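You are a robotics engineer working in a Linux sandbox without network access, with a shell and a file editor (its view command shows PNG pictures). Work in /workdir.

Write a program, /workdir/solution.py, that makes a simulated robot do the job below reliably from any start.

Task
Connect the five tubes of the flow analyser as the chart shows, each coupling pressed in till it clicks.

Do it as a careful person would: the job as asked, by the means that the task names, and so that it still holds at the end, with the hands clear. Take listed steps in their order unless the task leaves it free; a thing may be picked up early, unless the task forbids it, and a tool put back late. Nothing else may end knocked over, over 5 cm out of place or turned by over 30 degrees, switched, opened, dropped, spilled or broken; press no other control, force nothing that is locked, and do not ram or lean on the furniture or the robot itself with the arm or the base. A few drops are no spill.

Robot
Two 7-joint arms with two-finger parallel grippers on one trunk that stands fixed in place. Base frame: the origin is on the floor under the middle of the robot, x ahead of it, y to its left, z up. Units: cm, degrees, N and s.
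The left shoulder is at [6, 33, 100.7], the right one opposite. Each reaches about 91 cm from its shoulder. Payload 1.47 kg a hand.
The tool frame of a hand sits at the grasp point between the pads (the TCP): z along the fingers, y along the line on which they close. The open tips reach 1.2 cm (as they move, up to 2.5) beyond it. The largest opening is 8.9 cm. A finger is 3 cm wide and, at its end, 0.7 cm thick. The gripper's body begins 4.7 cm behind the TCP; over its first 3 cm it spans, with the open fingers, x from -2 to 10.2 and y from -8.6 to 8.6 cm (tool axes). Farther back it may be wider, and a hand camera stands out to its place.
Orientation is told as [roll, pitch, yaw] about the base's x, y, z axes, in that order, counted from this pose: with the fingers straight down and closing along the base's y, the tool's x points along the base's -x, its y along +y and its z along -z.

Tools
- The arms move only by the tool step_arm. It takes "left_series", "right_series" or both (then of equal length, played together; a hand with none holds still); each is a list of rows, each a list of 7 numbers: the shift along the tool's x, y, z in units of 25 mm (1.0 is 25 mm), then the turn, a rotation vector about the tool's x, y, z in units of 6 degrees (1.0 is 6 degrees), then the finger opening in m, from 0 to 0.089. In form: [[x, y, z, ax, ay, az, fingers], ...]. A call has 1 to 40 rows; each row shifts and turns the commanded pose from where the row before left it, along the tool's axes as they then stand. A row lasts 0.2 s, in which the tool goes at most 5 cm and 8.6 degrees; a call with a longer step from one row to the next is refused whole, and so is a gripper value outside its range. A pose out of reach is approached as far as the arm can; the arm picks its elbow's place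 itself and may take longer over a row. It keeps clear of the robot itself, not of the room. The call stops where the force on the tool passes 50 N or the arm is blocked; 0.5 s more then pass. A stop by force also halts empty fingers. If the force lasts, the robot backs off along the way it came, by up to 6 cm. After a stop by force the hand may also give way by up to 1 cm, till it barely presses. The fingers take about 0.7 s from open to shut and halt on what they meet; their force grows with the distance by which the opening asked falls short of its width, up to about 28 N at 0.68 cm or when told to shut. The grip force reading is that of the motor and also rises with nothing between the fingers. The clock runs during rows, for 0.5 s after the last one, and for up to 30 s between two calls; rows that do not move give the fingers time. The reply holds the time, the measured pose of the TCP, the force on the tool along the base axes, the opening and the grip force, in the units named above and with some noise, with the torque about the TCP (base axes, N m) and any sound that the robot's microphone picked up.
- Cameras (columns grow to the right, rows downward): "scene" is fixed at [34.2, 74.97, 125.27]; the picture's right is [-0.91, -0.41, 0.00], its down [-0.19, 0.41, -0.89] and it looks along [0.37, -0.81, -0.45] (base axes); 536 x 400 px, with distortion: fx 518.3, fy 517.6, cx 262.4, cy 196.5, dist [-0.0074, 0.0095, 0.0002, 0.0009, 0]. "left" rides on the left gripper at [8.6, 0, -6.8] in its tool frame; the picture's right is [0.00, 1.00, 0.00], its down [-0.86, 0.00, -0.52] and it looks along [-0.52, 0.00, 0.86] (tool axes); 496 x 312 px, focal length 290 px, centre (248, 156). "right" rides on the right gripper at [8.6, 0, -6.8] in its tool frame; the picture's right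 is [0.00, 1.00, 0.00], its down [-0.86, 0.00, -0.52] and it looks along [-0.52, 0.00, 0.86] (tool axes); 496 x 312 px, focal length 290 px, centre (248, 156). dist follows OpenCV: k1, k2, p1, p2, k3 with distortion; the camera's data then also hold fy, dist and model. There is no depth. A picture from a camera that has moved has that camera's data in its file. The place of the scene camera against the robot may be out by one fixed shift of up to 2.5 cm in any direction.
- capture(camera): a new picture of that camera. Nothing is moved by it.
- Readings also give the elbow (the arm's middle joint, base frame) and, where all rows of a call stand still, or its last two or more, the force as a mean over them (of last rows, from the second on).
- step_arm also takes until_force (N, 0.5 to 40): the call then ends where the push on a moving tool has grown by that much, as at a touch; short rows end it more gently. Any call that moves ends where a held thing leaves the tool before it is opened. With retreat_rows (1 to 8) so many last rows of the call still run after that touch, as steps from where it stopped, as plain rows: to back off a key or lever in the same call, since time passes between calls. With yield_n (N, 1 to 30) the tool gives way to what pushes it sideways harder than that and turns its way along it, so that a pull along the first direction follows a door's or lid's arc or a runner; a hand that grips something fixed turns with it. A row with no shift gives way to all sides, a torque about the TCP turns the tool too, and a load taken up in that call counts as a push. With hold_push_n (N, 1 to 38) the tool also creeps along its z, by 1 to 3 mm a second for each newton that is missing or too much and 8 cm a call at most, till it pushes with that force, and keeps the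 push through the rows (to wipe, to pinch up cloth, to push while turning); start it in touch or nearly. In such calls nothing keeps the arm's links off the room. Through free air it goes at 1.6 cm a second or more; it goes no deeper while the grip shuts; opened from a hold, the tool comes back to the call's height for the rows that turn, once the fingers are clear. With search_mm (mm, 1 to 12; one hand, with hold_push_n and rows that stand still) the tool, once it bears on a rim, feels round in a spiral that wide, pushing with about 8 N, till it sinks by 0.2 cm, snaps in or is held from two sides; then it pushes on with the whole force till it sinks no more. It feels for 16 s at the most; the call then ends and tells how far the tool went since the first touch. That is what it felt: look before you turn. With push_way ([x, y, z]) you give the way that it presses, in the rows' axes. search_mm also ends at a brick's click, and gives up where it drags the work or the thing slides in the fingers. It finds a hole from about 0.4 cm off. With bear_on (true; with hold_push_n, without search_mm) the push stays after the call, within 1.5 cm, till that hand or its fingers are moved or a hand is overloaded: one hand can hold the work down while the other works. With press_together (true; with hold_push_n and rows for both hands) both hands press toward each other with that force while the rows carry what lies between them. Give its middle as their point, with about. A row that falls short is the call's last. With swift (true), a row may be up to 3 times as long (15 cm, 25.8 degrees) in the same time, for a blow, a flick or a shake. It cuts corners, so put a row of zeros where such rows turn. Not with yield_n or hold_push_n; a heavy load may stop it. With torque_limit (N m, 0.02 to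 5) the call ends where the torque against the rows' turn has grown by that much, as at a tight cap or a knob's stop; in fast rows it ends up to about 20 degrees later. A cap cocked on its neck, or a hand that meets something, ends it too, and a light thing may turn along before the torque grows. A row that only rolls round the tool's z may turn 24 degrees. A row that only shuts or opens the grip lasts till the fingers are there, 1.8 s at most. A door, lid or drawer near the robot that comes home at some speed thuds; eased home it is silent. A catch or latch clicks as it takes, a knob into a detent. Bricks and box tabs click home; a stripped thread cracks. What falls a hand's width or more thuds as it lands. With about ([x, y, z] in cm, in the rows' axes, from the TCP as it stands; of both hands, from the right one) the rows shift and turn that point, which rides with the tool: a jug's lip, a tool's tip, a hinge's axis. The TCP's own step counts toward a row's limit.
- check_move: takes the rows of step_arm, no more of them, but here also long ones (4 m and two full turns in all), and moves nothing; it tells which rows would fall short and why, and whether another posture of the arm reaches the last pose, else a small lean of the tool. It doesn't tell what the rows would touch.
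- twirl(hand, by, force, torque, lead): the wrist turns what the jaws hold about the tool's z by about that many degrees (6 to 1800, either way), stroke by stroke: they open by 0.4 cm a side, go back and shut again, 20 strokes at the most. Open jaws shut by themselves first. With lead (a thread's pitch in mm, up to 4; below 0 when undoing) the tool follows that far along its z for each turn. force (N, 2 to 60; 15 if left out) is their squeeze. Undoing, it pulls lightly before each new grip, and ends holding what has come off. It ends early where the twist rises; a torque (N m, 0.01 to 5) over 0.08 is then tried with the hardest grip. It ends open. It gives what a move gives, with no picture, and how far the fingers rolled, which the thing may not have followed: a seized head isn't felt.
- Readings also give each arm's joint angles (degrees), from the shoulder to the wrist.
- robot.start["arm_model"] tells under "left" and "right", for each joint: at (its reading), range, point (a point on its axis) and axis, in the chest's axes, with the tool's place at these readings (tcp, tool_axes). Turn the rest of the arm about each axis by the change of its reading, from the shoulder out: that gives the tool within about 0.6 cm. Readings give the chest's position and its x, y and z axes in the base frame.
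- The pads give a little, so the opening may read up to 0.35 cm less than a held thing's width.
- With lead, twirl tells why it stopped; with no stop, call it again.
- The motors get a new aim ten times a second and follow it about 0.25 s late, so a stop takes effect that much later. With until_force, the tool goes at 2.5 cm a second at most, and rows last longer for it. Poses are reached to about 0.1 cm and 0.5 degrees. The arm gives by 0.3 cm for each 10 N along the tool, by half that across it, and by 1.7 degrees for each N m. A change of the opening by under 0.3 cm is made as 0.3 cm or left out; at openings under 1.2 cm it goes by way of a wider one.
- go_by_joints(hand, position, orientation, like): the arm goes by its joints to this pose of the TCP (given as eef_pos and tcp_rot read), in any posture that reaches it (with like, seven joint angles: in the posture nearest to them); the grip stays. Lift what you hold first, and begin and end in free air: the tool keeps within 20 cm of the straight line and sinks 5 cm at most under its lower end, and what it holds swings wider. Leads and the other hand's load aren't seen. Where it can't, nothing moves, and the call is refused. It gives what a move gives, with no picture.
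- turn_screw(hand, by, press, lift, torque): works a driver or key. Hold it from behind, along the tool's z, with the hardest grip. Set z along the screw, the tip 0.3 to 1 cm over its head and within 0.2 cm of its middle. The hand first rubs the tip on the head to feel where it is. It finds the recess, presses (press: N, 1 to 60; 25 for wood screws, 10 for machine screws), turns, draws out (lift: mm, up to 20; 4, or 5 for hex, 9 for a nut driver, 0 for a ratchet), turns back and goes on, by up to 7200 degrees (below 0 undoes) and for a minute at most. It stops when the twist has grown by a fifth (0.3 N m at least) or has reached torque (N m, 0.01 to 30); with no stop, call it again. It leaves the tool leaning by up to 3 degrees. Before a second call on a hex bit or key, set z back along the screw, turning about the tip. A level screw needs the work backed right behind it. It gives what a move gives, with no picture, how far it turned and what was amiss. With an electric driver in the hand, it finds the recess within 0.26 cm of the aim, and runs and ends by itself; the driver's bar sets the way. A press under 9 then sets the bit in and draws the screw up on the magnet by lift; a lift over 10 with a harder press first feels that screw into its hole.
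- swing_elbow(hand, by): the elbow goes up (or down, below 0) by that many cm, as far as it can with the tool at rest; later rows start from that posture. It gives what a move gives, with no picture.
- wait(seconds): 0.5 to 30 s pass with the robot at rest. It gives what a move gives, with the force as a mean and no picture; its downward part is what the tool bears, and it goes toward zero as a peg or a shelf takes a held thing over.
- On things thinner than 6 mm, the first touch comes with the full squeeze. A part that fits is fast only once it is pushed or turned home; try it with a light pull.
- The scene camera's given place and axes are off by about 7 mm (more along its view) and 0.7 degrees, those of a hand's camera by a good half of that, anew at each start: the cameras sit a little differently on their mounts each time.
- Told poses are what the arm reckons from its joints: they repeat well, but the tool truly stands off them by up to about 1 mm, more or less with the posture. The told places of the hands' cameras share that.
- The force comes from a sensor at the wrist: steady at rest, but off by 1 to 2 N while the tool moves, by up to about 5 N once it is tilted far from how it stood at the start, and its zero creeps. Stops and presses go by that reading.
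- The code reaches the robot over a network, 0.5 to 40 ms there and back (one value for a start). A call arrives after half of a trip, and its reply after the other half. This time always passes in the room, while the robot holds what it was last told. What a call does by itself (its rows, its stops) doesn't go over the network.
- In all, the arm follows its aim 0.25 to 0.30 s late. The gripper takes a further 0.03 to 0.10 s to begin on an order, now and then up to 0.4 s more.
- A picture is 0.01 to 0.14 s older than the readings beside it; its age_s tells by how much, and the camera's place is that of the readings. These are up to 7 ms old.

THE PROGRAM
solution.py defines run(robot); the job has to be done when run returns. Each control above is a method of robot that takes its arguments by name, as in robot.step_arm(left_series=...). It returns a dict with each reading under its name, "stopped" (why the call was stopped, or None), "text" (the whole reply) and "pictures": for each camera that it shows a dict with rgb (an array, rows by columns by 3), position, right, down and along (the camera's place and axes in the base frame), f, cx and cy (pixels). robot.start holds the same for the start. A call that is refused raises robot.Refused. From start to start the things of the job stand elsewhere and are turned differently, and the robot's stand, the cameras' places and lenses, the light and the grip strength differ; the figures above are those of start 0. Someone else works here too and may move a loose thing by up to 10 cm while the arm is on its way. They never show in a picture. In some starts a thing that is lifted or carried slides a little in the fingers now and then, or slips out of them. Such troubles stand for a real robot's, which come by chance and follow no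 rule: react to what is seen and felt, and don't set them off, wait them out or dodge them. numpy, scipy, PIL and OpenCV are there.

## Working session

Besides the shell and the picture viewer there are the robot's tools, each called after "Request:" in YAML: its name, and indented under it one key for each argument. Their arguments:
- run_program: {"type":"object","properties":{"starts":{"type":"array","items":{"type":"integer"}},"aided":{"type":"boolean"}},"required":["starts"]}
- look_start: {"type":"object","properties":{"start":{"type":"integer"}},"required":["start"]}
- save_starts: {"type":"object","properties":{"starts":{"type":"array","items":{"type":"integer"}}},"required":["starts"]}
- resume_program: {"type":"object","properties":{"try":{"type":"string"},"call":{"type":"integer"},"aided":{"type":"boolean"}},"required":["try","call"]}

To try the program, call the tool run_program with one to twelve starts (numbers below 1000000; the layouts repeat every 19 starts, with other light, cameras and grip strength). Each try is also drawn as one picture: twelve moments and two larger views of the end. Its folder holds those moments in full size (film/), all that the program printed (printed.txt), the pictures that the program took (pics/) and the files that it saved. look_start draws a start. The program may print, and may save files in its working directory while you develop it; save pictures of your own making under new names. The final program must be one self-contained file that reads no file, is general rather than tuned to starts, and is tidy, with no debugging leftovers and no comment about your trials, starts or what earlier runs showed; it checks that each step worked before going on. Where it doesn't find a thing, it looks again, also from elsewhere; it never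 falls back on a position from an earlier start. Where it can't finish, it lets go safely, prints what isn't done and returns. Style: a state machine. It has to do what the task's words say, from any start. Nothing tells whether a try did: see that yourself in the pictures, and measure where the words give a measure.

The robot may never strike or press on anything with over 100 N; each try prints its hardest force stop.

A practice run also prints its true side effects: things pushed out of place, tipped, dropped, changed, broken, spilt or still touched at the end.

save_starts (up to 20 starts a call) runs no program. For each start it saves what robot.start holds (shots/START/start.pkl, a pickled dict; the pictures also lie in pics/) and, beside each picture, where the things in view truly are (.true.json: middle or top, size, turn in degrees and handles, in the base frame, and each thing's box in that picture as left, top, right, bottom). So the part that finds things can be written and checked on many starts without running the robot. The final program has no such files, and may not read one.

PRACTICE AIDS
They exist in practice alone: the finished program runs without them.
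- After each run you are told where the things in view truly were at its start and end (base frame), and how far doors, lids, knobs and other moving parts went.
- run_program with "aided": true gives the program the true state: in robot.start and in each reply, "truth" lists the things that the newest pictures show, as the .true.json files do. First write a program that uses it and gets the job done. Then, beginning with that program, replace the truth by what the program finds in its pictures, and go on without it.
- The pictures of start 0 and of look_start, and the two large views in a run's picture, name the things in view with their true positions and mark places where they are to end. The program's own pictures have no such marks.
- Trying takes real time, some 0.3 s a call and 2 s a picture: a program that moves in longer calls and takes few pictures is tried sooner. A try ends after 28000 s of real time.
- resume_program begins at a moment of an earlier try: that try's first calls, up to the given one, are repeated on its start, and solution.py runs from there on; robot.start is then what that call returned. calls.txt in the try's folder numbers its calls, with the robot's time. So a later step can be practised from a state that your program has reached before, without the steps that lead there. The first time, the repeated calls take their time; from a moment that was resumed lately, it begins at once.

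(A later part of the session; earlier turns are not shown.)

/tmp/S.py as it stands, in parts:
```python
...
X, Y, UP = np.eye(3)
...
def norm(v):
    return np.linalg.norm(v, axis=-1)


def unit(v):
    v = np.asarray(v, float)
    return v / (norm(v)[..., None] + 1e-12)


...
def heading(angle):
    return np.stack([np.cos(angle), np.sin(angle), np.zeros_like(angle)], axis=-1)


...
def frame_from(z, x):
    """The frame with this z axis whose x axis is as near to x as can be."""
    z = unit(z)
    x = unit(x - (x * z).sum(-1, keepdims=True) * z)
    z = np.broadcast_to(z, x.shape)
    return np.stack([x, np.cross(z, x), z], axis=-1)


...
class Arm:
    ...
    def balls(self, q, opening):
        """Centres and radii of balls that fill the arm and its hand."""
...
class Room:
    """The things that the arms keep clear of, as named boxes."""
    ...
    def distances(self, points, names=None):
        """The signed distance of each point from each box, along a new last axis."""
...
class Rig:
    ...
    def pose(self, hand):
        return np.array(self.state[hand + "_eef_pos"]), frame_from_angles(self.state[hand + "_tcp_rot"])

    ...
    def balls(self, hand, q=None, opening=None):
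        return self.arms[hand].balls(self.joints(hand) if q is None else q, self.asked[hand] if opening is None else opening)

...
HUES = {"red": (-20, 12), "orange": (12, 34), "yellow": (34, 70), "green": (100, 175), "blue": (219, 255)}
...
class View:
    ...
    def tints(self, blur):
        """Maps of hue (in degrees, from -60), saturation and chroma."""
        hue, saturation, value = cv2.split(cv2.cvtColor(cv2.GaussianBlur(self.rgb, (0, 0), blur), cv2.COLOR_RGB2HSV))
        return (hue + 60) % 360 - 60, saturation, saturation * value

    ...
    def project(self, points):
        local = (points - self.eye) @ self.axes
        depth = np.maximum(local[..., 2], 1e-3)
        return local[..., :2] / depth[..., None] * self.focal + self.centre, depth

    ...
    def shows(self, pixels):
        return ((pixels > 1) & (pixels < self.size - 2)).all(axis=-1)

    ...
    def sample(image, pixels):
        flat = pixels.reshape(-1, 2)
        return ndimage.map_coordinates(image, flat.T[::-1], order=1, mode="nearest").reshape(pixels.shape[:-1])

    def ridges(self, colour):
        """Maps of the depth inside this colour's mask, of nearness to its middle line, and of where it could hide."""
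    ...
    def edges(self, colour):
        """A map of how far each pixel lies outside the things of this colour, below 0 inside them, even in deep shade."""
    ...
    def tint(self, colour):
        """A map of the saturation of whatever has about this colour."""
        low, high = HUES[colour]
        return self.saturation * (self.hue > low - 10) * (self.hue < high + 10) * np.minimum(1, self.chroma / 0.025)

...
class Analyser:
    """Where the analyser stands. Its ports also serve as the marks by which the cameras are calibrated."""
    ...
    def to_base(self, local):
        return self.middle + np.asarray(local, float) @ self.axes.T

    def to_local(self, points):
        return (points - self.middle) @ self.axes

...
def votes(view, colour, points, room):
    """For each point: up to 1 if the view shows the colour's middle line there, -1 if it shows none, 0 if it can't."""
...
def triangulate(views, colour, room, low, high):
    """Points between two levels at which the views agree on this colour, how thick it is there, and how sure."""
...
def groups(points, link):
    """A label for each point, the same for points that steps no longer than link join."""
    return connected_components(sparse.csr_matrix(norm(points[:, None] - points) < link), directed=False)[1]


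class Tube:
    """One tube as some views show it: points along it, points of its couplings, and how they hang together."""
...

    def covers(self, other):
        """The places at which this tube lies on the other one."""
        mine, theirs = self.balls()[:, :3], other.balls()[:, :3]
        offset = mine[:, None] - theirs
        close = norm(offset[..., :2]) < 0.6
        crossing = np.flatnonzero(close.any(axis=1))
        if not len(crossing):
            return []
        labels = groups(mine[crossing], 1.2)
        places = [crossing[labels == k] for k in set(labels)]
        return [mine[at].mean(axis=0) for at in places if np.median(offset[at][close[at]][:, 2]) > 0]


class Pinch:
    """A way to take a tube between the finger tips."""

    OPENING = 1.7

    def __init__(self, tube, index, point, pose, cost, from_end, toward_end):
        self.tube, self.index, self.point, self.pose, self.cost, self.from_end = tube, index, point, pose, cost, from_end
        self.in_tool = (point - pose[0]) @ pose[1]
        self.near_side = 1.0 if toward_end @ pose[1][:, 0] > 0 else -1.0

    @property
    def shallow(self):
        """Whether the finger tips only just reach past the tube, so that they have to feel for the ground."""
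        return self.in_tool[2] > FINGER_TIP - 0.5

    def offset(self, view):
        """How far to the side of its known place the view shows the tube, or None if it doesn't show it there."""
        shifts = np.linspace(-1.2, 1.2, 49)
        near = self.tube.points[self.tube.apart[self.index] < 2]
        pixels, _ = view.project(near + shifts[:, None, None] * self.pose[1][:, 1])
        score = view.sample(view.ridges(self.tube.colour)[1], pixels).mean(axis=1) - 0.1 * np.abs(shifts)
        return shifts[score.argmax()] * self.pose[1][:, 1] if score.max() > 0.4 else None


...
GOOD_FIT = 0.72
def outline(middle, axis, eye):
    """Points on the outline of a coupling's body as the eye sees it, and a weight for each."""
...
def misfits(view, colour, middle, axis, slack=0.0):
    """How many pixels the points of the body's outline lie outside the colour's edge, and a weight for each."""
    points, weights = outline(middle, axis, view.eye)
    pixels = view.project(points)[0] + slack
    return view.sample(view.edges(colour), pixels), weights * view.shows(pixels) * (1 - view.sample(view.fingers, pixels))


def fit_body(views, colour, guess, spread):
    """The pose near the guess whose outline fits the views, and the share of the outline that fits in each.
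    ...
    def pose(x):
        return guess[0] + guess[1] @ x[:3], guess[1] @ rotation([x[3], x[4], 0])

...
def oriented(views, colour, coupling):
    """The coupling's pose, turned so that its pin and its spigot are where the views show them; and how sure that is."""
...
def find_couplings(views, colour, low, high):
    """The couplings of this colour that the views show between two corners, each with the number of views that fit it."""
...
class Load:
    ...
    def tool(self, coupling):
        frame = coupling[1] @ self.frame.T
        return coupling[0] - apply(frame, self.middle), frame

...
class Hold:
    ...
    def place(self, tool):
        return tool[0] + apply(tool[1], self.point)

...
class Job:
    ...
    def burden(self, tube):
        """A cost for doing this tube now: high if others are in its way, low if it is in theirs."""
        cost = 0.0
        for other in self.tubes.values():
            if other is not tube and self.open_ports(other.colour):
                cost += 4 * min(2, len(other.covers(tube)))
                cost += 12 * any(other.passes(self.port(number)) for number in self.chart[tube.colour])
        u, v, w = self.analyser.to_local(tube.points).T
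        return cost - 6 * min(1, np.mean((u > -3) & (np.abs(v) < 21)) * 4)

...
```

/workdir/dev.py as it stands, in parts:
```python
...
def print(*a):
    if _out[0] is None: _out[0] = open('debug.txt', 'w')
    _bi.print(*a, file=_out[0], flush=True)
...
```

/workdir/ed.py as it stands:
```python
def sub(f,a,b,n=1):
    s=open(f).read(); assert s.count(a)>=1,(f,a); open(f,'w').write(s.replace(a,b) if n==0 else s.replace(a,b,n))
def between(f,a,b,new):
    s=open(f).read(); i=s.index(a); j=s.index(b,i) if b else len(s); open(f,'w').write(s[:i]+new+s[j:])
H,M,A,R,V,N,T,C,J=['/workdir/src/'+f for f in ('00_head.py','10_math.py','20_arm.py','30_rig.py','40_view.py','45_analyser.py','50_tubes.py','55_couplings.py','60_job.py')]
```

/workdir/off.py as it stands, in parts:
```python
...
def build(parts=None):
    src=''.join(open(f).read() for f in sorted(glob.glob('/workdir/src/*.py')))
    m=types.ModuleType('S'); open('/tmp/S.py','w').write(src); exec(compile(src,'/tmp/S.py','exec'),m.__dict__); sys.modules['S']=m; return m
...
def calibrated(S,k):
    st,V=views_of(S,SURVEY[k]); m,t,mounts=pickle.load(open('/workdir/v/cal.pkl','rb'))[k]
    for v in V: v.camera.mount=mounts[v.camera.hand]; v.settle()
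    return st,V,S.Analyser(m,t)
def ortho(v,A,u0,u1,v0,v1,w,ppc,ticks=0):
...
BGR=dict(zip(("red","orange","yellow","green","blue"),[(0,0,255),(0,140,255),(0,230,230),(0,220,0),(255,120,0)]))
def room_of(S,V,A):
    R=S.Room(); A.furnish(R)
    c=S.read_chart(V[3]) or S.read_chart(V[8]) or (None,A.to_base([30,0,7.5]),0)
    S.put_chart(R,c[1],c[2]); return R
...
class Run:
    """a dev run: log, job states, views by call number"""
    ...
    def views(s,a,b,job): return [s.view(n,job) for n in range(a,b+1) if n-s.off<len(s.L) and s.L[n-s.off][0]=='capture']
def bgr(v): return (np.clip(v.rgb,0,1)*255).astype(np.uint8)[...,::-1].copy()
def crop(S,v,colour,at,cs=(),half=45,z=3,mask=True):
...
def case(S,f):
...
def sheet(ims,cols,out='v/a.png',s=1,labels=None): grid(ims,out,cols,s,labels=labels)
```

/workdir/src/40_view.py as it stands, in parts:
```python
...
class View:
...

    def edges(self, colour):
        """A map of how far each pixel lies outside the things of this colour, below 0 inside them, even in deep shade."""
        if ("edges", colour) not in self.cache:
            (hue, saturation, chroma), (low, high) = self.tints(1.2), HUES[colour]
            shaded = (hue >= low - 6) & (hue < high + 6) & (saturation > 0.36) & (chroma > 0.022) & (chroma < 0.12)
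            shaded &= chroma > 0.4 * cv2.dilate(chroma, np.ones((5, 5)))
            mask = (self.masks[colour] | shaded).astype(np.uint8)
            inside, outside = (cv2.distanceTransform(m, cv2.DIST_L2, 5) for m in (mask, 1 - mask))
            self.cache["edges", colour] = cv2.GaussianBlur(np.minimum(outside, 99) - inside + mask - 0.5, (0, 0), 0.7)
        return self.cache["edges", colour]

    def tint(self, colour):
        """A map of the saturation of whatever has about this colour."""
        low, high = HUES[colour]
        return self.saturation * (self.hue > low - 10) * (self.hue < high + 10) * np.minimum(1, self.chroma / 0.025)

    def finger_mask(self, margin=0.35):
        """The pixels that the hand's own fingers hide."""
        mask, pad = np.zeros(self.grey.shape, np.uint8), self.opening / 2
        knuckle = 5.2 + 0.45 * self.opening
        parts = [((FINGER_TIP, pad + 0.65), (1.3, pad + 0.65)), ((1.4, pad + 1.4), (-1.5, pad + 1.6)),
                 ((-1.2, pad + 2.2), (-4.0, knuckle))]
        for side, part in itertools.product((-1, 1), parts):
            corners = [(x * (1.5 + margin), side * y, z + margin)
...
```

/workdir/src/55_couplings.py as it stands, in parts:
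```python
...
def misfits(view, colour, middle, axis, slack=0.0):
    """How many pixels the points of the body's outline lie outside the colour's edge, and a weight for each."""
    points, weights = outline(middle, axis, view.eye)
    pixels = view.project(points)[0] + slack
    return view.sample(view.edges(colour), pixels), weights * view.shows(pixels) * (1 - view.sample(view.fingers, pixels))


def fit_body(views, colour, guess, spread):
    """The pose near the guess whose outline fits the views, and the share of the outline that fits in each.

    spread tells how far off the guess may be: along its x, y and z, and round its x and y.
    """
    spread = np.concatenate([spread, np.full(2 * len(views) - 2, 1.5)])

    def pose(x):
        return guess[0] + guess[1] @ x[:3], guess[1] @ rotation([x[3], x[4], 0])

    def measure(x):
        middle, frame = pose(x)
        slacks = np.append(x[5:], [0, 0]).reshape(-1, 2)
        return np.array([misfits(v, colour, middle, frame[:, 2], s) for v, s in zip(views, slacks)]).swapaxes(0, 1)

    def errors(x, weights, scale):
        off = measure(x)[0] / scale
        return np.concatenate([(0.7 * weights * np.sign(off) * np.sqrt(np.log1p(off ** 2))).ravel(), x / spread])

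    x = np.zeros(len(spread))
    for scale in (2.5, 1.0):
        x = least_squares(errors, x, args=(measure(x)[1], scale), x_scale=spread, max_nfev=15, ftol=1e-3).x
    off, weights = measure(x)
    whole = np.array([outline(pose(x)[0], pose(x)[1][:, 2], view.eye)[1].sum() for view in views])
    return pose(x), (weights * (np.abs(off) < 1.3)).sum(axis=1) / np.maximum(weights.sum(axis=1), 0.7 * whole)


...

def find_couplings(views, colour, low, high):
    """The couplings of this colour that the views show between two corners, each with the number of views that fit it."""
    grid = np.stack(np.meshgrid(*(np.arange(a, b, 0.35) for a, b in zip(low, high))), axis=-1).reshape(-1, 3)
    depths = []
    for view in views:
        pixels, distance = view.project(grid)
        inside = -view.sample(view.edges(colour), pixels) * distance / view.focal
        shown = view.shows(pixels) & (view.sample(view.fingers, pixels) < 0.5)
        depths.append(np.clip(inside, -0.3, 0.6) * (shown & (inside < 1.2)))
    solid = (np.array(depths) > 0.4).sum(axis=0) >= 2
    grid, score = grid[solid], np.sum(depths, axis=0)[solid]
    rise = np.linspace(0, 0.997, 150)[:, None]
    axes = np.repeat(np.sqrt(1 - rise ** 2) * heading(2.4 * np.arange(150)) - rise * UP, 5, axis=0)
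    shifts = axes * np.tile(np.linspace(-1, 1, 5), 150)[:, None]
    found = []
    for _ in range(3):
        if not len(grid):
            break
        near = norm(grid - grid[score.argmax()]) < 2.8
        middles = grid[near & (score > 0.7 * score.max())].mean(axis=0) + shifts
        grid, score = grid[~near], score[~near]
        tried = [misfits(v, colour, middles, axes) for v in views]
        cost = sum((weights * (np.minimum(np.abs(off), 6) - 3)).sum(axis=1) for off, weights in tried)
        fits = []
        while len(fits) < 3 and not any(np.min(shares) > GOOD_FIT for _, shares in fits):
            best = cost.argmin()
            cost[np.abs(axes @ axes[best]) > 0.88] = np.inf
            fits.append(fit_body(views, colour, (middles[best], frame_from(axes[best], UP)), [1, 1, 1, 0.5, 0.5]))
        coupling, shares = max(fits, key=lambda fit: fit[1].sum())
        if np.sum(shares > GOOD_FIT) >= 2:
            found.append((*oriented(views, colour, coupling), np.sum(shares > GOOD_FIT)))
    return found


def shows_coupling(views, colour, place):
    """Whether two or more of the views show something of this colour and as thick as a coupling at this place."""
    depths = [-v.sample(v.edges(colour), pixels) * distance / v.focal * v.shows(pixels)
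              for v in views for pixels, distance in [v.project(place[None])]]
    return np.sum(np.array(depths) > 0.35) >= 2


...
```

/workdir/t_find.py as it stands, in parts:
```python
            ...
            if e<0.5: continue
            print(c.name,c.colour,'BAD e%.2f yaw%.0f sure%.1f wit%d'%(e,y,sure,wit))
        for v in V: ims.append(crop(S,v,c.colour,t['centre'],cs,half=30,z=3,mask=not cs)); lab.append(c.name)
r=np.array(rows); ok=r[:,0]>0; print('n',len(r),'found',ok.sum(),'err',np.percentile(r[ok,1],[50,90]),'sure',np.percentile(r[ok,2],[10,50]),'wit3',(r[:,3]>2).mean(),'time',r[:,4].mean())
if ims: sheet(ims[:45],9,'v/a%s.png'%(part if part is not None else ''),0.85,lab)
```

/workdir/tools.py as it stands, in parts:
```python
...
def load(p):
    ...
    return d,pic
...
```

```bash
cd /workdir && cp -r src old/src_ctx6a && python3 - <<'EOF'
from ed import *
# --- edges at half the chroma
between(V,'    def edges(self, colour):','    def tint(self','''    def edges(self, colour):
        """A map of how far each pixel lies outside the things of this colour, below 0 inside them, even in deep shade."""
        if ("edges", colour) not in self.cache:
            (hue, saturation, chroma), (low, high) = self.tints(1.2), HUES[colour]
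            shaded = (hue >= low - 6) & (hue < high + 6) & (saturation > 0.36) & (chroma > 0.022) & (chroma < 0.12)
            shaded &= chroma > 0.4 * cv2.dilate(chroma, np.ones((5, 5)))
            mask = self.masks[colour] | shaded
            peak = cv2.dilate(self.chroma * mask, np.ones((5, 5)))
            fringe = (peak > 0) & (self.chroma > 0.5 * peak) & (self.hue >= low - 6) & (self.hue < high + 6) & ~self.vivid
            mask = (mask | fringe).astype(np.uint8)
            inside, outside = (cv2.distanceTransform(m, cv2.DIST_L2, 5) for m in (mask, 1 - mask))
            self.cache["edges", colour] = cv2.GaussianBlur(np.minimum(outside, 99) - inside + mask - 0.5, (0, 0), 0.7)
        return self.cache["edges", colour]

    def blind(self, colour):
        """A map of where a thing of this colour could hide: behind a gripper, or behind a thing of another colour."""
        if ("blind", colour) not in self.cache:
            dark = cv2.morphologyEx(((self.grey < 0.2) & (self.saturation < 0.3)).astype(np.uint8), cv2.MORPH_OPEN, np.ones((7, 7)))
            others = cv2.dilate(dark | self.vivid & ~self.masks[colour], np.ones((3, 3))) * (self.edges(colour) > -1)
            self.cache["blind", colour] = np.maximum(others, self.fingers)
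        return self.cache["blind", colour]

''')
between(C,'def find_couplings','def shows_coupling','''def find_couplings(views, colour, low, high):
    """The couplings of this colour that the views show between two corners.

    Each comes with how sure its orientation is, and with its support: about the number of views that show all its outline.
    """
    grid = np.stack(np.meshgrid(*(np.arange(a, b, 0.45) for a, b in zip(low, high))), axis=-1).reshape(-1, 3)
    score, solid = np.zeros(len(grid)), np.zeros(len(grid))
    for view in views:
        pixels, distance = view.project(grid)
        inside = -view.sample(view.edges(colour), pixels) * distance / view.focal
        shown = view.shows(pixels) & (view.sample(view.blind(colour), pixels) < 0.5)
        score += np.interp(inside, [-0.3, 0.3, 0.65, 1.0, 1.5], [-0.6, 0, 1, 1, 0]) * shown
        solid += shown & (inside > 0.4) & (inside < 1.3)
        hopeful = score > -0.7
        grid, score, solid = grid[hopeful], score[hopeful], solid[hopeful]
    grid, score = (part[(solid >= 2) & (score > 0.8)] for part in (grid, score))
    rise = np.linspace(0, 0.997, 100)[:, None]
    axes = np.repeat(np.sqrt(1 - rise ** 2) * heading(2.4 * np.arange(100)) - rise * UP, 24, axis=0)
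    found = []
    for _ in range(4):
        if not len(grid):
            break
        near = np.flatnonzero((norm(grid - grid[score.argmax()]) < 1.7) & (score > 0.6 * score.max()))
        middles = grid[np.resize(near, len(axes))] + 0.2 * np.sin(np.outer(np.arange(len(axes)), [1.1, 1.7, 2.3]))
        cost = 0.0
        for view in views:
            off, weights = misfits(view, colour, middles, axes)
            off *= norm(middles - view.eye)[:, None] / view.focal
            cost += (weights * np.interp(off, [-0.4, 0, 0.4], [0, -1, 0.7])).sum(axis=1)
        fits = []
        while len(fits) < 3 and not any(np.sum(shares > GOOD_FIT) == len(views) for _, shares in fits):
            best = cost.argmin()
            cost[(np.abs(axes @ axes[best]) > 0.88) & (norm(middles - middles[best]) < 1.2)] = np.inf
            fits.append(fit_body(views, colour, (middles[best], frame_from(axes[best], UP)), [1, 1, 1, 0.5, 0.5]))
        coupling, shares = max(fits, key=lambda fit: fit[1].sum())
        spent = norm(grid - grid[score.argmax()]) < 1.2
        if np.sort(shares)[-2] > 0.5 and shares.sum() > 1.25:
            found.append((*oriented(views, colour, coupling), shares.sum()))
            spent |= norm(grid - coupling[0]) < 2.2
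        grid, score = grid[~spent], score[~spent]
    return found


''')
sub(C,'''    return view.sample(view.edges(colour), pixels), weights * view.shows(pixels) * (1 - view.sample(view.fingers, pixels))''',
'''    return view.sample(view.edges(colour), pixels), weights * view.shows(pixels) * (1 - view.sample(view.fingers, pixels))''')
sub(C,'''    return pose(x), (weights * (np.abs(off) < 1.3)).sum(axis=1) / np.maximum(weights.sum(axis=1), 0.7 * whole)''',
'''    leeway = np.array([[max(1.3, 0.07 * view.focal / norm(pose(x)[0] - view.eye))] for view in views])
    return pose(x), (weights * (np.abs(off) < leeway)).sum(axis=1) / np.maximum(weights.sum(axis=1), 0.7 * whole)''')
sub('t_find.py',"wit%d'%(e,y,sure,wit)","wit%.1f'%(e,y,sure,wit)"); sub('t_find.py',"'wit3',(r[:,3]>2).mean()","'wit',np.percentile(r[ok,3],[10,50])")
EOF
export OMP_NUM_THREADS=1; (python3 t_find.py 0 > /tmp/f0.txt 2>&1 &  python3 t_find.py 1 > /tmp/f1.txt 2>&1; wait); cat /tmp/f0.txt /tmp/f1.txt | sed 's/np.float64//g; s/\(\.[0-9][0-9]\)[0-9]*/\1/g'
```

```text
017_0_190 GHOST [67.    9.73 85.71] ((1.53), (1.52))
017_0_190 GHOST [67.05  9.83 85.85] ((1.40), (1.45))
017_0_259 GHOST [64.16 11.1  81.46] ((0.19), (1.62))
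018_0_056 GHOST [77.07 11.48 81.53] ((0.09), (1.45))
018_0_088 GHOST [69.16  5.15 97.17] ((0.49), (1.57))
018_0_161 GHOST [71.28  8.15 73.26] ((0.26), (1.67))
018_0_161 GHOST [75.9   9.02 70.67] ((0.11), (1.28))
018_0_561 GHOST [ 73.43 -31.06  80.08] ((1.09), (1.76))
018_39_316 GHOST [ 62.31 -15.94  78.41] ((0.03), (2.05))
018_39_383 GHOST [53.72  0.83 89.1 ] ((0.20), (1.75))
018_39_383 blue BAD e0.61 yaw16 sure1.2 wit1.8
018_39_482 GHOST [54.45 10.37 92.72] ((0.79), (1.29))
018_39_563 GHOST [62.86 -0.33 77.25] ((0.47), (1.87))
018_42_210 yellow BAD e0.66 yaw3 sure0.9 wit2.2
018_42_327 GHOST [67.08 -1.05 81.4 ] ((0.51), (2.33))
018_42_327 yellow MISS
018_42_327 yellow MISS
018_42_354 GHOST [67.83 -5.07 77.55] ((1.22), (1.37))
018_42_354 GHOST [67.22 -1.27 80.96] ((1.09), (1.65))
019_39_046 GHOST [67.8  10.4  74.77] ((0.03), (1.42))
019_39_046 red MISS
019_39_159 blue BAD e1.17 yaw4 sure2.2 wit2.2
019_39_265 GHOST [64.67  6.75 97.39] ((0.36), (1.77))
019_39_265 yellow BAD e1.05 yaw2 sure3.0 wit2.1
019_42_228 yellow BAD e0.54 yaw35 sure0.2 wit1.5
n 75 found 72 err [0.19 0.37] sure [0.39 2.22] wit [1.91 2.45] time 0.94
017_0_213 GHOST [67.1   9.62 85.66] ((1.08), (1.47))
017_0_213 GHOST [67.07  9.71 85.79] ((1.15), (1.42))
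017_0_277 GHOST [68.04 19.99 75.49] ((1.05), (1.28))
017_0_313 GHOST [69.66 20.28 77.1 ] ((0.63), (2.07))
017_41_076 GHOST [51.71  7.08 90.47] ((0.29), (1.27))
017_41_076 red MISS
017_41_243 GHOST [50.52  7.78 90.31] ((0.55), (1.92))
018_0_150 GHOST [69.88 17.71 80.25] ((0.25), (1.34))
018_0_281 GHOST [69.47  3.9  88.15] ((0.12), (1.34))
018_0_397 GHOST [73.42 23.76 78.89] ((0.40), (1.37))
018_0_644 orange MISS
018_39_048 GHOST [ 54.88 -10.85  87.26] ((1.85), (1.87))
018_39_048 green MISS
018_39_323 GHOST [ 61.43 -13.16  80.58] ((0.15), (1.77))
018_39_510 yellow BAD e0.50 yaw7 sure3.1 wit2.0
018_39_647 GHOST [59.1  11.96 86.13] ((0.03), (2.2))
018_39_647 GHOST [59.22 11.09 85.7 ] ((1.94), (1.92))
018_39_647 red BAD e0.56 yaw1 sure2.5 wit2.4
018_39_679 GHOST [67.24 13.37 79.52] ((0.75), (1.88))
018_42_084 GHOST [67.37 -9.77 80.3 ] ((1.50), (1.86))
018_42_084 GHOST [66.17 -2.87 84.18] ((0.90), (1.46))
018_42_163 yellow BAD e0.69 yaw7 sure0.1 wit2.0
018_42_286 GHOST [67.1  -1.35 80.62] ((0.51), (2.17))
018_42_339 yellow BAD e0.60 yaw30 sure1.3 wit1.4
018_42_485 yellow BAD e0.90 yaw22 sure0.2 wit1.8
019_0_048 yellow BAD e1.05 yaw7 sure0.2 wit1.8
019_0_375 blue BAD e1.66 yaw34 sure0.1 wit1.5
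019_39_060 red BAD e1.46 yaw33 sure0.4 wit1.8
019_39_086 red MISS
019_42_165 GHOST [ 63.75  -0.2  109.22] ((0.44), (1.69))
019_42_340 green BAD e1.22 yaw27 sure0.7 wit1.8
n 64 found 60 err [0.21 0.61] sure [0.53 2.25] wit [1.77 2.51] time 0.86
```

View /workdir/v/a0.png

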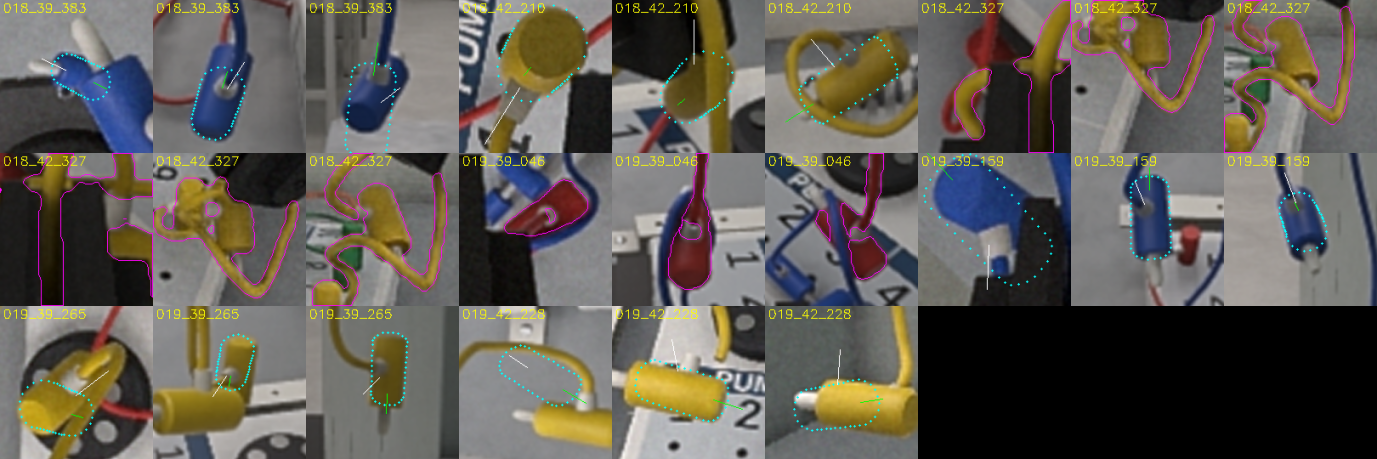

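View /workdir/v/a1.png

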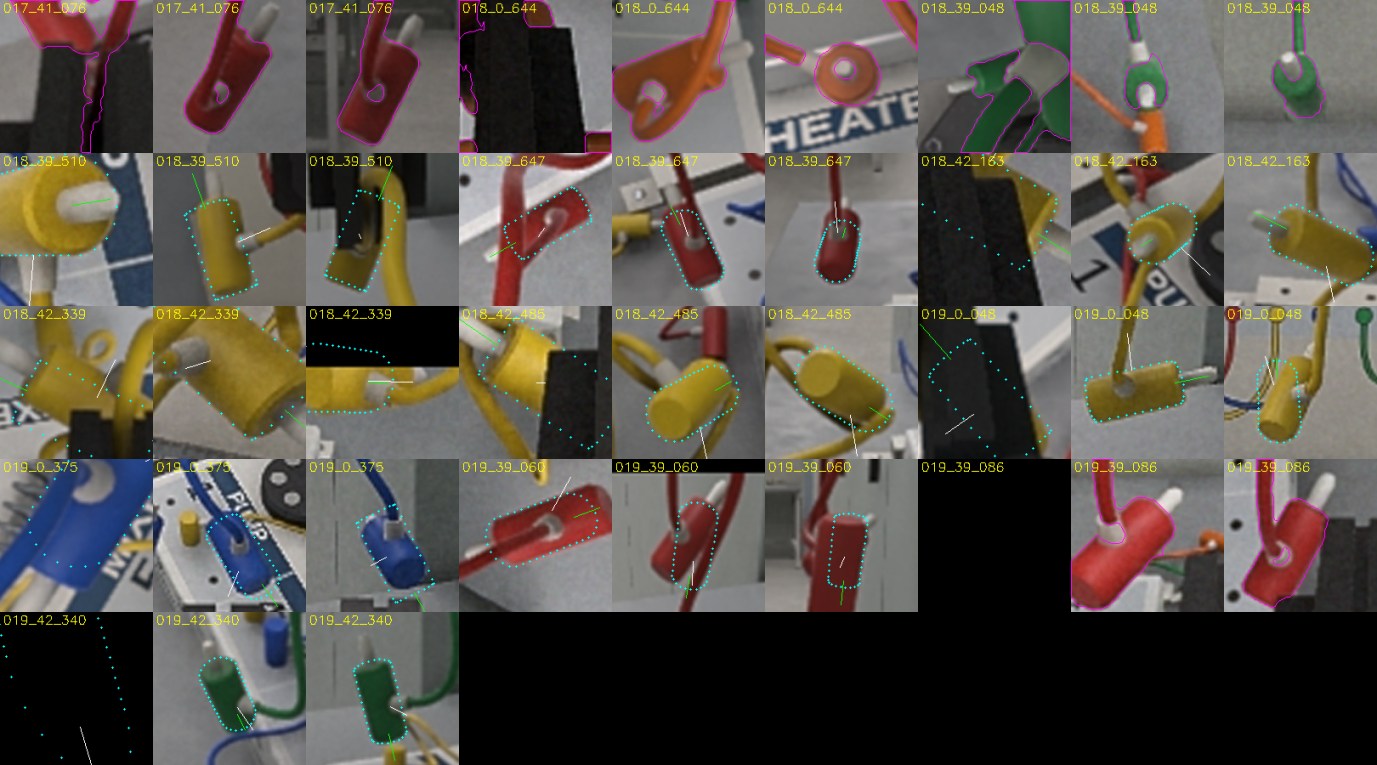

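```bash
cd /workdir && cat > t_g.py <<'EOF'
from off import *
S=build(); out=[]
for f in sorted(glob.glob('v/cases/019*.pkl')):
    c=case(S,f); o=[]
    for v,(n,h,p,st,T) in zip(c.all,c.raw):
        if h==c.hand: continue
        T=[t for t in T or [] if t['name']==c.colour+' coupling' and t['centre'][2]>84 and S.norm(np.array(t['centre'])-c.place)>2.5]
        if not T: continue
        t=min(T,key=lambda t:abs(v.project(np.array(t['centre']))[0]-v.centre).sum())
        b=np.array(t['box']); px,d=v.project(np.array(t['centre']))
        # told camera vs reading
        e=(v.told_eye-v.tool[0])@v.tool[1]-S.CAMERA_AT
        o.append('%d %s d%.0f age%.2f'%(n,((b[:2]+b[2:])/2-0.5-px).round(1),d,p.get('age_s',-1)))
    print(c.name,' | '.join(o))
EOF
python3 t_g.py | cut -c1-200 | head -24
```

```text
Traceback (most recent call last):
  File "/workdir/t_g.py", line 10, in <module>
    b=np.array(t['box']); px,d=v.project(np.array(t['centre']))
               ~^^^^^^^
KeyError: 'box'
```

```bash
cd /workdir && python3 - <<'EOF'
from off import *
S=build(); c=case(S,'v/cases/019_39_086.pkl')
print([t for t in c.raw[0][4] if 'red c' in t['name']][0]); print({k:v for k,v in c.raw[0][2].items() if k!='rgb'})
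R=Run(S,'019_start39')
for n in range(86,98):
    nm,kw,rep=R.L[n]; print(n,nm,kw.get('camera',kw.get('hand')),rep.get('t'),[(np.round(t['centre'],2).tolist()) for t in rep.get('truth',[]) if t['name']=='red coupling' and t['centre'][2]<100] if nm=='capture' else '')
ims=[]
for v in c.views:
    k,s=S.fit_body(c.views[3:]+[],c.colour,(np.array([58.4,3.66,92.2]),S.frame_from(np.array([-.5,-.83,.28]),S.UP)),[1,1,1,.5,.5])
    ims.append(crop(S,v,c.colour,k[0],[k],half=40,z=3))
print(k,s); sheet(ims,5)
EOF
```

```text
{'name': 'red coupling', 'centre': [58.3, 3.3, 92.7], 'size': [1.5, 2.1, 4.3], 'yaw': -32.0, 'tilt': 106, 'foot_top_z': [91.0, 94.4]}
{'position': array([ 56.55,  20.32, 101.54]), 'right': array([-1.  ,  0.04,  0.  ]), 'down': array([ 0.01,  0.39, -0.92]), 'along': array([-0.04, -0.92, -0.39]), 'f': 290.1, 'cx': 248.0, 'cy': 156.0, 'age_s': 0.136}
86 step_arm None 166.4 
87 go_by_joints left 167.6 
88 capture left None [[58.3, 3.3, 92.7]]
89 go_by_joints left 169.0 
90 capture left None [[58.1, 3.3, 92.6]]
91 capture right None [[58.1, 3.3, 92.6]]
92 go_by_joints left 171.3 
93 go_by_joints left 172.3 
94 capture left None [[58.1, 3.3, 92.6]]
95 go_by_joints left 176.3 
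96 go_by_joints left 179.6 
97 capture left None [[58.1, 3.3, 92.6]]
(array([58.57,  3.67, 92.  ]), array([[ 0.13, -0.85, -0.51],
       [ 0.22,  0.52, -0.82],
       [ 0.97, -0.  ,  0.26]])) [0.97 0.81]
```

View /workdir/v/a.png

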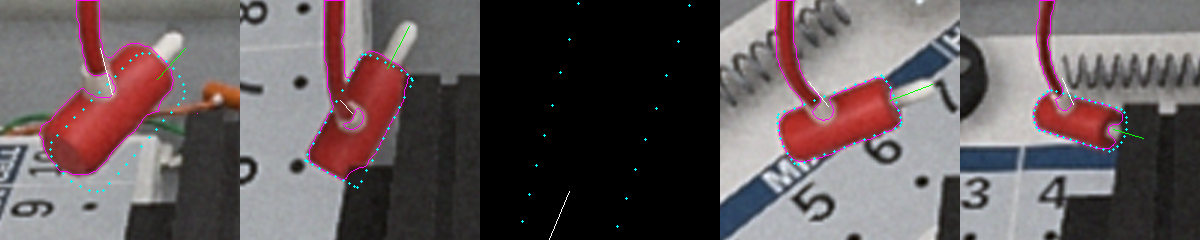

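```bash
cd /workdir && python3 - <<'EOF'
from ed import *
between(T,'def triangulate','def groups','''def triangulate(views, colour, room, low, high):
    """Points between two corners at which the views agree on this colour, how thick it is there, and how sure."""
    found = [np.zeros((0, 5))]
    for view in views:
        pixels = np.argwhere(view.masks[colour] & (view.ridges(colour)[1] > 0.88))[:, ::-1]
        rays = unit(view.rays(pixels)) + 1e-9
        walls = np.array([low - view.eye, high - view.eye])[:, None] / rays
        near, far = np.maximum(5, walls.min(axis=0).max(axis=1)), walls.max(axis=0).min(axis=1)
        inside = np.flatnonzero(far > near + 1)
        keep = inside[np.unique(np.round(rays * far[:, None] / 0.25)[inside], axis=0, return_index=True)[1]]
        if not len(keep):
            continue
        steps = np.arange(0, (far - near)[keep].max(), 0.15)
        points = view.eye + rays[keep, None] * np.maximum(far[keep, None] - steps, near[keep, None])[..., None]
        score = -3.0 * (room.distances(points, ["case", "left rail", "right rail"]).min(-1) < -0.1)
        for other in views:
            if norm(other.eye - view.eye) > 3:
                score += votes(other, colour, points, room)
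        best = np.arange(len(keep)), (score - 0.015 * steps).argmax(axis=1)
        points, score = points[best][score[best] > 0.5], score[best][score[best] > 0.5]
        radii = []
        for other in views:
            at, depth = other.project(points)
            radius = (other.sample(other.ridges(colour)[0], at) - 0.5) * depth / other.focal
            radii.append(np.where(other.shows(at) & (radius > 0), radius, 0))
        found.append(np.column_stack([points, np.sort(radii, axis=0)[-2], score]))
    found = np.vstack(found)
    found = found[room.distances(found[:, :3], ["chart"])[:, 0] > 0.9]
    return found[:, :3], found[:, 3], found[:, 4]


''')
EOF
cat > t_hang.py <<'EOF'
from off import *
import time
S=build(); ims=[]; lab=[]
for n in sys.argv[1:]:
    c=case(S,'v/cases/%s.pkl'%n); V=c.views; t=time.time(); lo=c.place-[14,14,0]; lo[2]=c.A.middle[2]+4; hi=c.place+[14,14,8]
    T={k:S.Tube(V,k,c.room,lo,hi) for k in S.COLOURS}; print(n,c.colour,len(V),{k:(len(t.points),len(t.bodies)) for k,t in T.items()},'%.1f'%(time.time()-t))
    row=[]
    for v in [v for v in V if v.camera.hand!=c.hand][:1]+c.all[c.count:c.count+1]:
        im=bgr(v)
        for k,t in T.items():
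            for p in v.project(t.points)[0]: cv2.circle(im,tuple(p.astype(int)),1,(255,255,255),-1)
            for p in v.project(t.body_points)[0]: cv2.circle(im,tuple(p.astype(int)),2,(255,0,255),-1)
        row.append(im[:,60:436])
    row+=[row[0]*0]*(2-len(row))
    for ax in (0,1):
        im=np.full((312,230,3),30,np.uint8); P=lambda p:(int(115+(p[ax]-c.place[ax])*7.5),int(55-(p[2]-c.place[2])*7.5))
        for k,t in T.items():
            for p in t.points: cv2.circle(im,P(p),1,BGR[k],-1)
            for p in t.body_points: cv2.circle(im,P(p),3,BGR[k],-1)
        for t in c.true: cv2.circle(im,P(t['centre']),8,(255,255,255),1)
        cv2.circle(im,P(c.place),4,(255,255,0),1); row.append(im)
    ims.append(np.hstack(row)); lab.append(n)
sheet(ims,2,s=0.6,labels=lab)
EOF
python3 t_hang.py 019_0_284 019_0_074 019_42_165 019_42_228 019_39_277 019_39_169 019_0_308 019_42_057 019_39_046 019_39_201
```

```text
019_0_284 red 3 {'red': (54, 1), 'orange': (0, 0), 'yellow': (0, 0), 'green': (0, 0), 'blue': (0, 0)} 0.6
019_0_074 yellow 3 {'red': (0, 0), 'orange': (0, 0), 'yellow': (48, 1), 'green': (0, 0), 'blue': (0, 0)} 0.3
019_42_165 yellow 3 {'red': (6, 0), 'orange': (0, 0), 'yellow': (87, 1), 'green': (0, 0), 'blue': (0, 0)} 0.7
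019_42_228 yellow 4 {'red': (0, 0), 'orange': (0, 0), 'yellow': (28, 0), 'green': (0, 0), 'blue': (0, 0)} 1.0
019_39_277 yellow 3 {'red': (0, 0), 'orange': (0, 0), 'yellow': (32, 0), 'green': (0, 0), 'blue': (0, 0)} 0.4
019_39_169 blue 3 {'red': (0, 0), 'orange': (0, 0), 'yellow': (0, 0), 'green': (0, 0), 'blue': (98, 1)} 0.6
019_0_308 red 4 {'red': (12, 1), 'orange': (0, 0), 'yellow': (5, 0), 'green': (0, 0), 'blue': (0, 0)} 0.9
019_42_057 blue 3 {'red': (0, 0), 'orange': (0, 0), 'yellow': (0, 0), 'green': (0, 0), 'blue': (11, 2)} 0.8
019_39_046 red 6 {'red': (117, 1), 'orange': (0, 0), 'yellow': (0, 0), 'green': (0, 0), 'blue': (34, 0)} 2.6
019_39_201 blue 3 {'red': (0, 0), 'orange': (0, 0), 'yellow': (0, 0), 'green': (0, 0), 'blue': (4, 1)} 0.3
```

View /workdir/v/a.png

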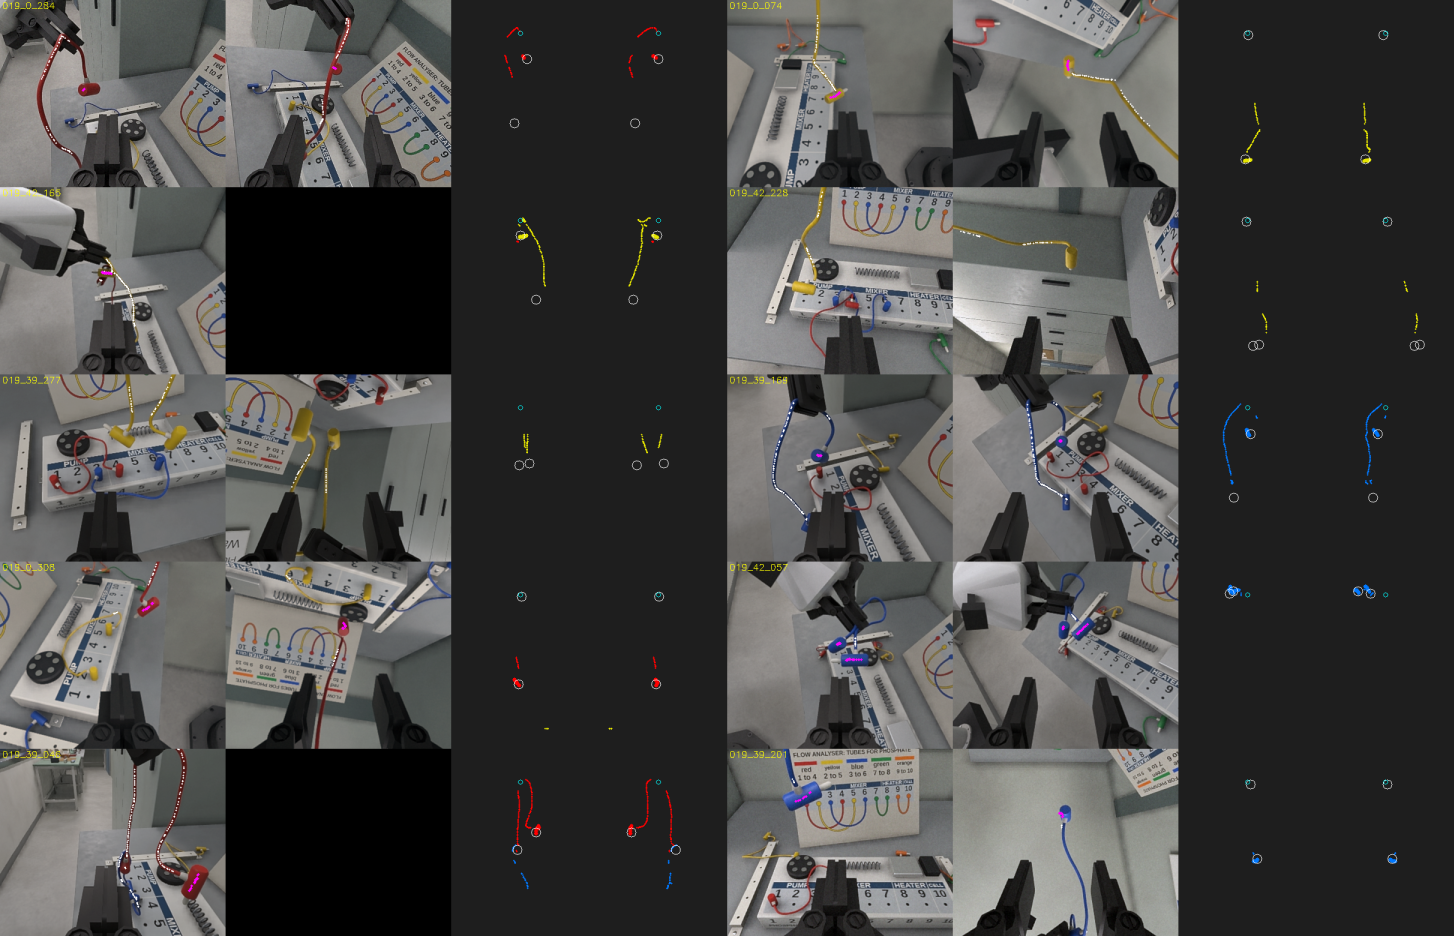

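```bash
cd /workdir && cat > t_cov.py <<'EOF'
from off import *
import time
S=build(); ims=[]; part=int(sys.argv[1]); out={}
for k in range(part,19,2):
    st,V,A=calibrated(S,k); R=room_of(S,V,A); t=time.time(); W=[V[i] for i in (0,1,4,5,6,9,10,11)]
    T={c:S.Tube(W,c,R,A.to_base((-22,-52,-4.9)),A.to_base((34,52,13))) for c in S.COLOURS}
    out[k]=(A.middle,A.turn,R.boxes,{c:t.__dict__ for c,t in T.items()})
    print(k,{c[0]:(len(t.points),len(t.bodies)) for c,t in T.items()},[a[0]+'>'+b[0]+str(n) for a in T for b in T if a!=b for n in [len(T[a].covers(T[b]))] if n],'%.1f'%(time.time()-t))
pickle.dump(out,open('v/traces%d.pkl'%part,'wb'))
EOF
export OMP_NUM_THREADS=1; (python3 t_cov.py 0 > /tmp/f0.txt 2>&1 &  python3 t_cov.py 1 > /tmp/f1.txt 2>&1; wait); sort -n /tmp/f0.txt /tmp/f1.txt | tr -d "'"
```

```text
0 {r: (121, 2), o: (171, 2), y: (133, 2), g: (130, 2), b: (136, 2)} [] 1.9
1 {r: (124, 1), o: (70, 2), y: (124, 2), g: (30, 1), b: (112, 2)} [r>b1] 1.6
2 {r: (123, 2), o: (115, 2), y: (80, 2), g: (77, 2), b: (133, 2)} [b>y2] 1.7
3 {r: (96, 2), o: (120, 2), y: (99, 2), g: (43, 2), b: (77, 2)} [] 2.1
4 {r: (104, 2), o: (110, 2), y: (106, 2), g: (83, 2), b: (85, 2)} [] 1.4
5 {r: (119, 2), o: (139, 2), y: (124, 2), g: (102, 1), b: (96, 2)} [] 1.7
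6 {r: (117, 2), o: (101, 2), y: (165, 2), g: (85, 2), b: (105, 2)} [o>g1, b>r1] 1.5
7 {r: (129, 2), o: (111, 2), y: (127, 2), g: (55, 2), b: (93, 2)} [] 2.0
8 {r: (44, 2), o: (81, 2), y: (128, 0), g: (76, 2), b: (115, 2)} [b>y1] 1.5
9 {r: (101, 2), o: (130, 2), y: (155, 2), g: (95, 2), b: (144, 2)} [] 1.9
10 {r: (120, 1), o: (135, 2), y: (86, 2), g: (115, 2), b: (81, 2)} [] 2.6
11 {r: (88, 2), o: (130, 2), y: (116, 2), g: (34, 2), b: (122, 2)} [b>y2] 2.0
12 {r: (116, 2), o: (79, 2), y: (69, 2), g: (97, 2), b: (106, 2)} [] 1.4
13 {r: (132, 2), o: (102, 2), y: (147, 2), g: (32, 2), b: (110, 2)} [] 2.1
14 {r: (110, 2), o: (107, 2), y: (131, 2), g: (125, 2), b: (98, 2)} [] 1.5
15 {r: (75, 2), o: (112, 2), y: (115, 2), g: (120, 2), b: (140, 2)} [r>y1, y>r1] 2.1
16 {r: (107, 1), o: (125, 2), y: (125, 2), g: (128, 2), b: (48, 2)} [] 2.1
17 {r: (120, 2), o: (100, 2), y: (175, 2), g: (27, 2), b: (116, 2)} [y>b1, b>y2] 1.9
18 {r: (85, 2), o: (142, 1), y: (106, 2), g: (73, 2), b: (80, 2)} [r>y2] 2.0
```

```bash
cd /workdir && python3 - <<'EOF'
from ed import *
between(T,'    def covers(self, other):','class Pinch','''    def rises_over(self, other):
        """For each place where this tube crosses the other one or nearly touches it, how much higher it lies there."""
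        mine = self.balls()[:, :3]
        offset = mine[:, None] - other.balls()[:, :3]
        weights = np.maximum(0, 1.2 - norm(offset[..., :2])) ** 2
        near = np.flatnonzero(weights.any(axis=1))
        labels = groups(mine[near], 1.2) if len(near) else []
        places = [near[labels == k] for k in set(labels)]
        return [np.average(offset[at, :, 2], weights=weights[at]) for at in places if weights[at].sum() > 0.3]


''')
sub(J,'''                cost += 4 * min(2, len(other.covers(tube)))
''','''                cost += min(12, np.interp(tube.rises_over(other), [-0.3, 0.3], [8, 1]).sum())
''')
EOF
cat >> off.py <<'EOF'
def traces(S,k):
    m,t,boxes,D=pickle.load(open('/workdir/v/traces%d.pkl'%(k%2),'rb'))[k]; A=S.Analyser(m,t); R=S.Room(); R.boxes=boxes; T={}
    for c,d in D.items(): T[c]=S.Tube.__new__(S.Tube); T[c].__dict__=d
    return A,R,T
EOF
python3 - <<'EOF'
from off import *
S=build(); ims=[]; lab=[]
for k in range(19):
    A,R,T=traces(S,k); o=[(a[0]+b[0],np.round(r,1).tolist()) for a in T for b in T if a<b for r in [T[a].rises_over(T[b])] if r]
    if o: print(k,o)
    if k in(1,4,7,9,15,17,18,11):
        st,V,A=calibrated(S,k); v=min([w for w in V if w.camera.hand=='left'],key=lambda w:S.norm(A.to_local(w.eye)-[-7,27,35])); ims.append(ortho(v,A,-9,29,10,44,-4.5,10,0)); lab.append(k)
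sheet(ims,4,labels=lab)
EOF
```

```text
1 [('ry', [-0.0]), ('br', [0.8, -0.0])]
2 [('oy', [-0.4]), ('go', [0.7]), ('by', [4.4, 2.2])]
4 [('ry', [-0.9])]
5 [('ry', [-0.3, 1.3])]
6 [('go', [-4.1]), ('br', [3.6, -0.9])]
8 [('by', [0.7, 1.2])]
9 [('ry', [-0.1])]
11 [('by', [3.6, 3.1, 0.5])]
15 [('ry', [-1.1, -3.7, 0.7, -4.5, -2.2]), ('bg', [0.6])]
16 [('by', [-3.3, -3.0])]
17 [('br', [-1.1]), ('by', [0.4, 0.0])]
18 [('ry', [4.2, 3.4]), ('go', [-0.3]), ('br', [0.5]), ('by', [-0.2])]
```

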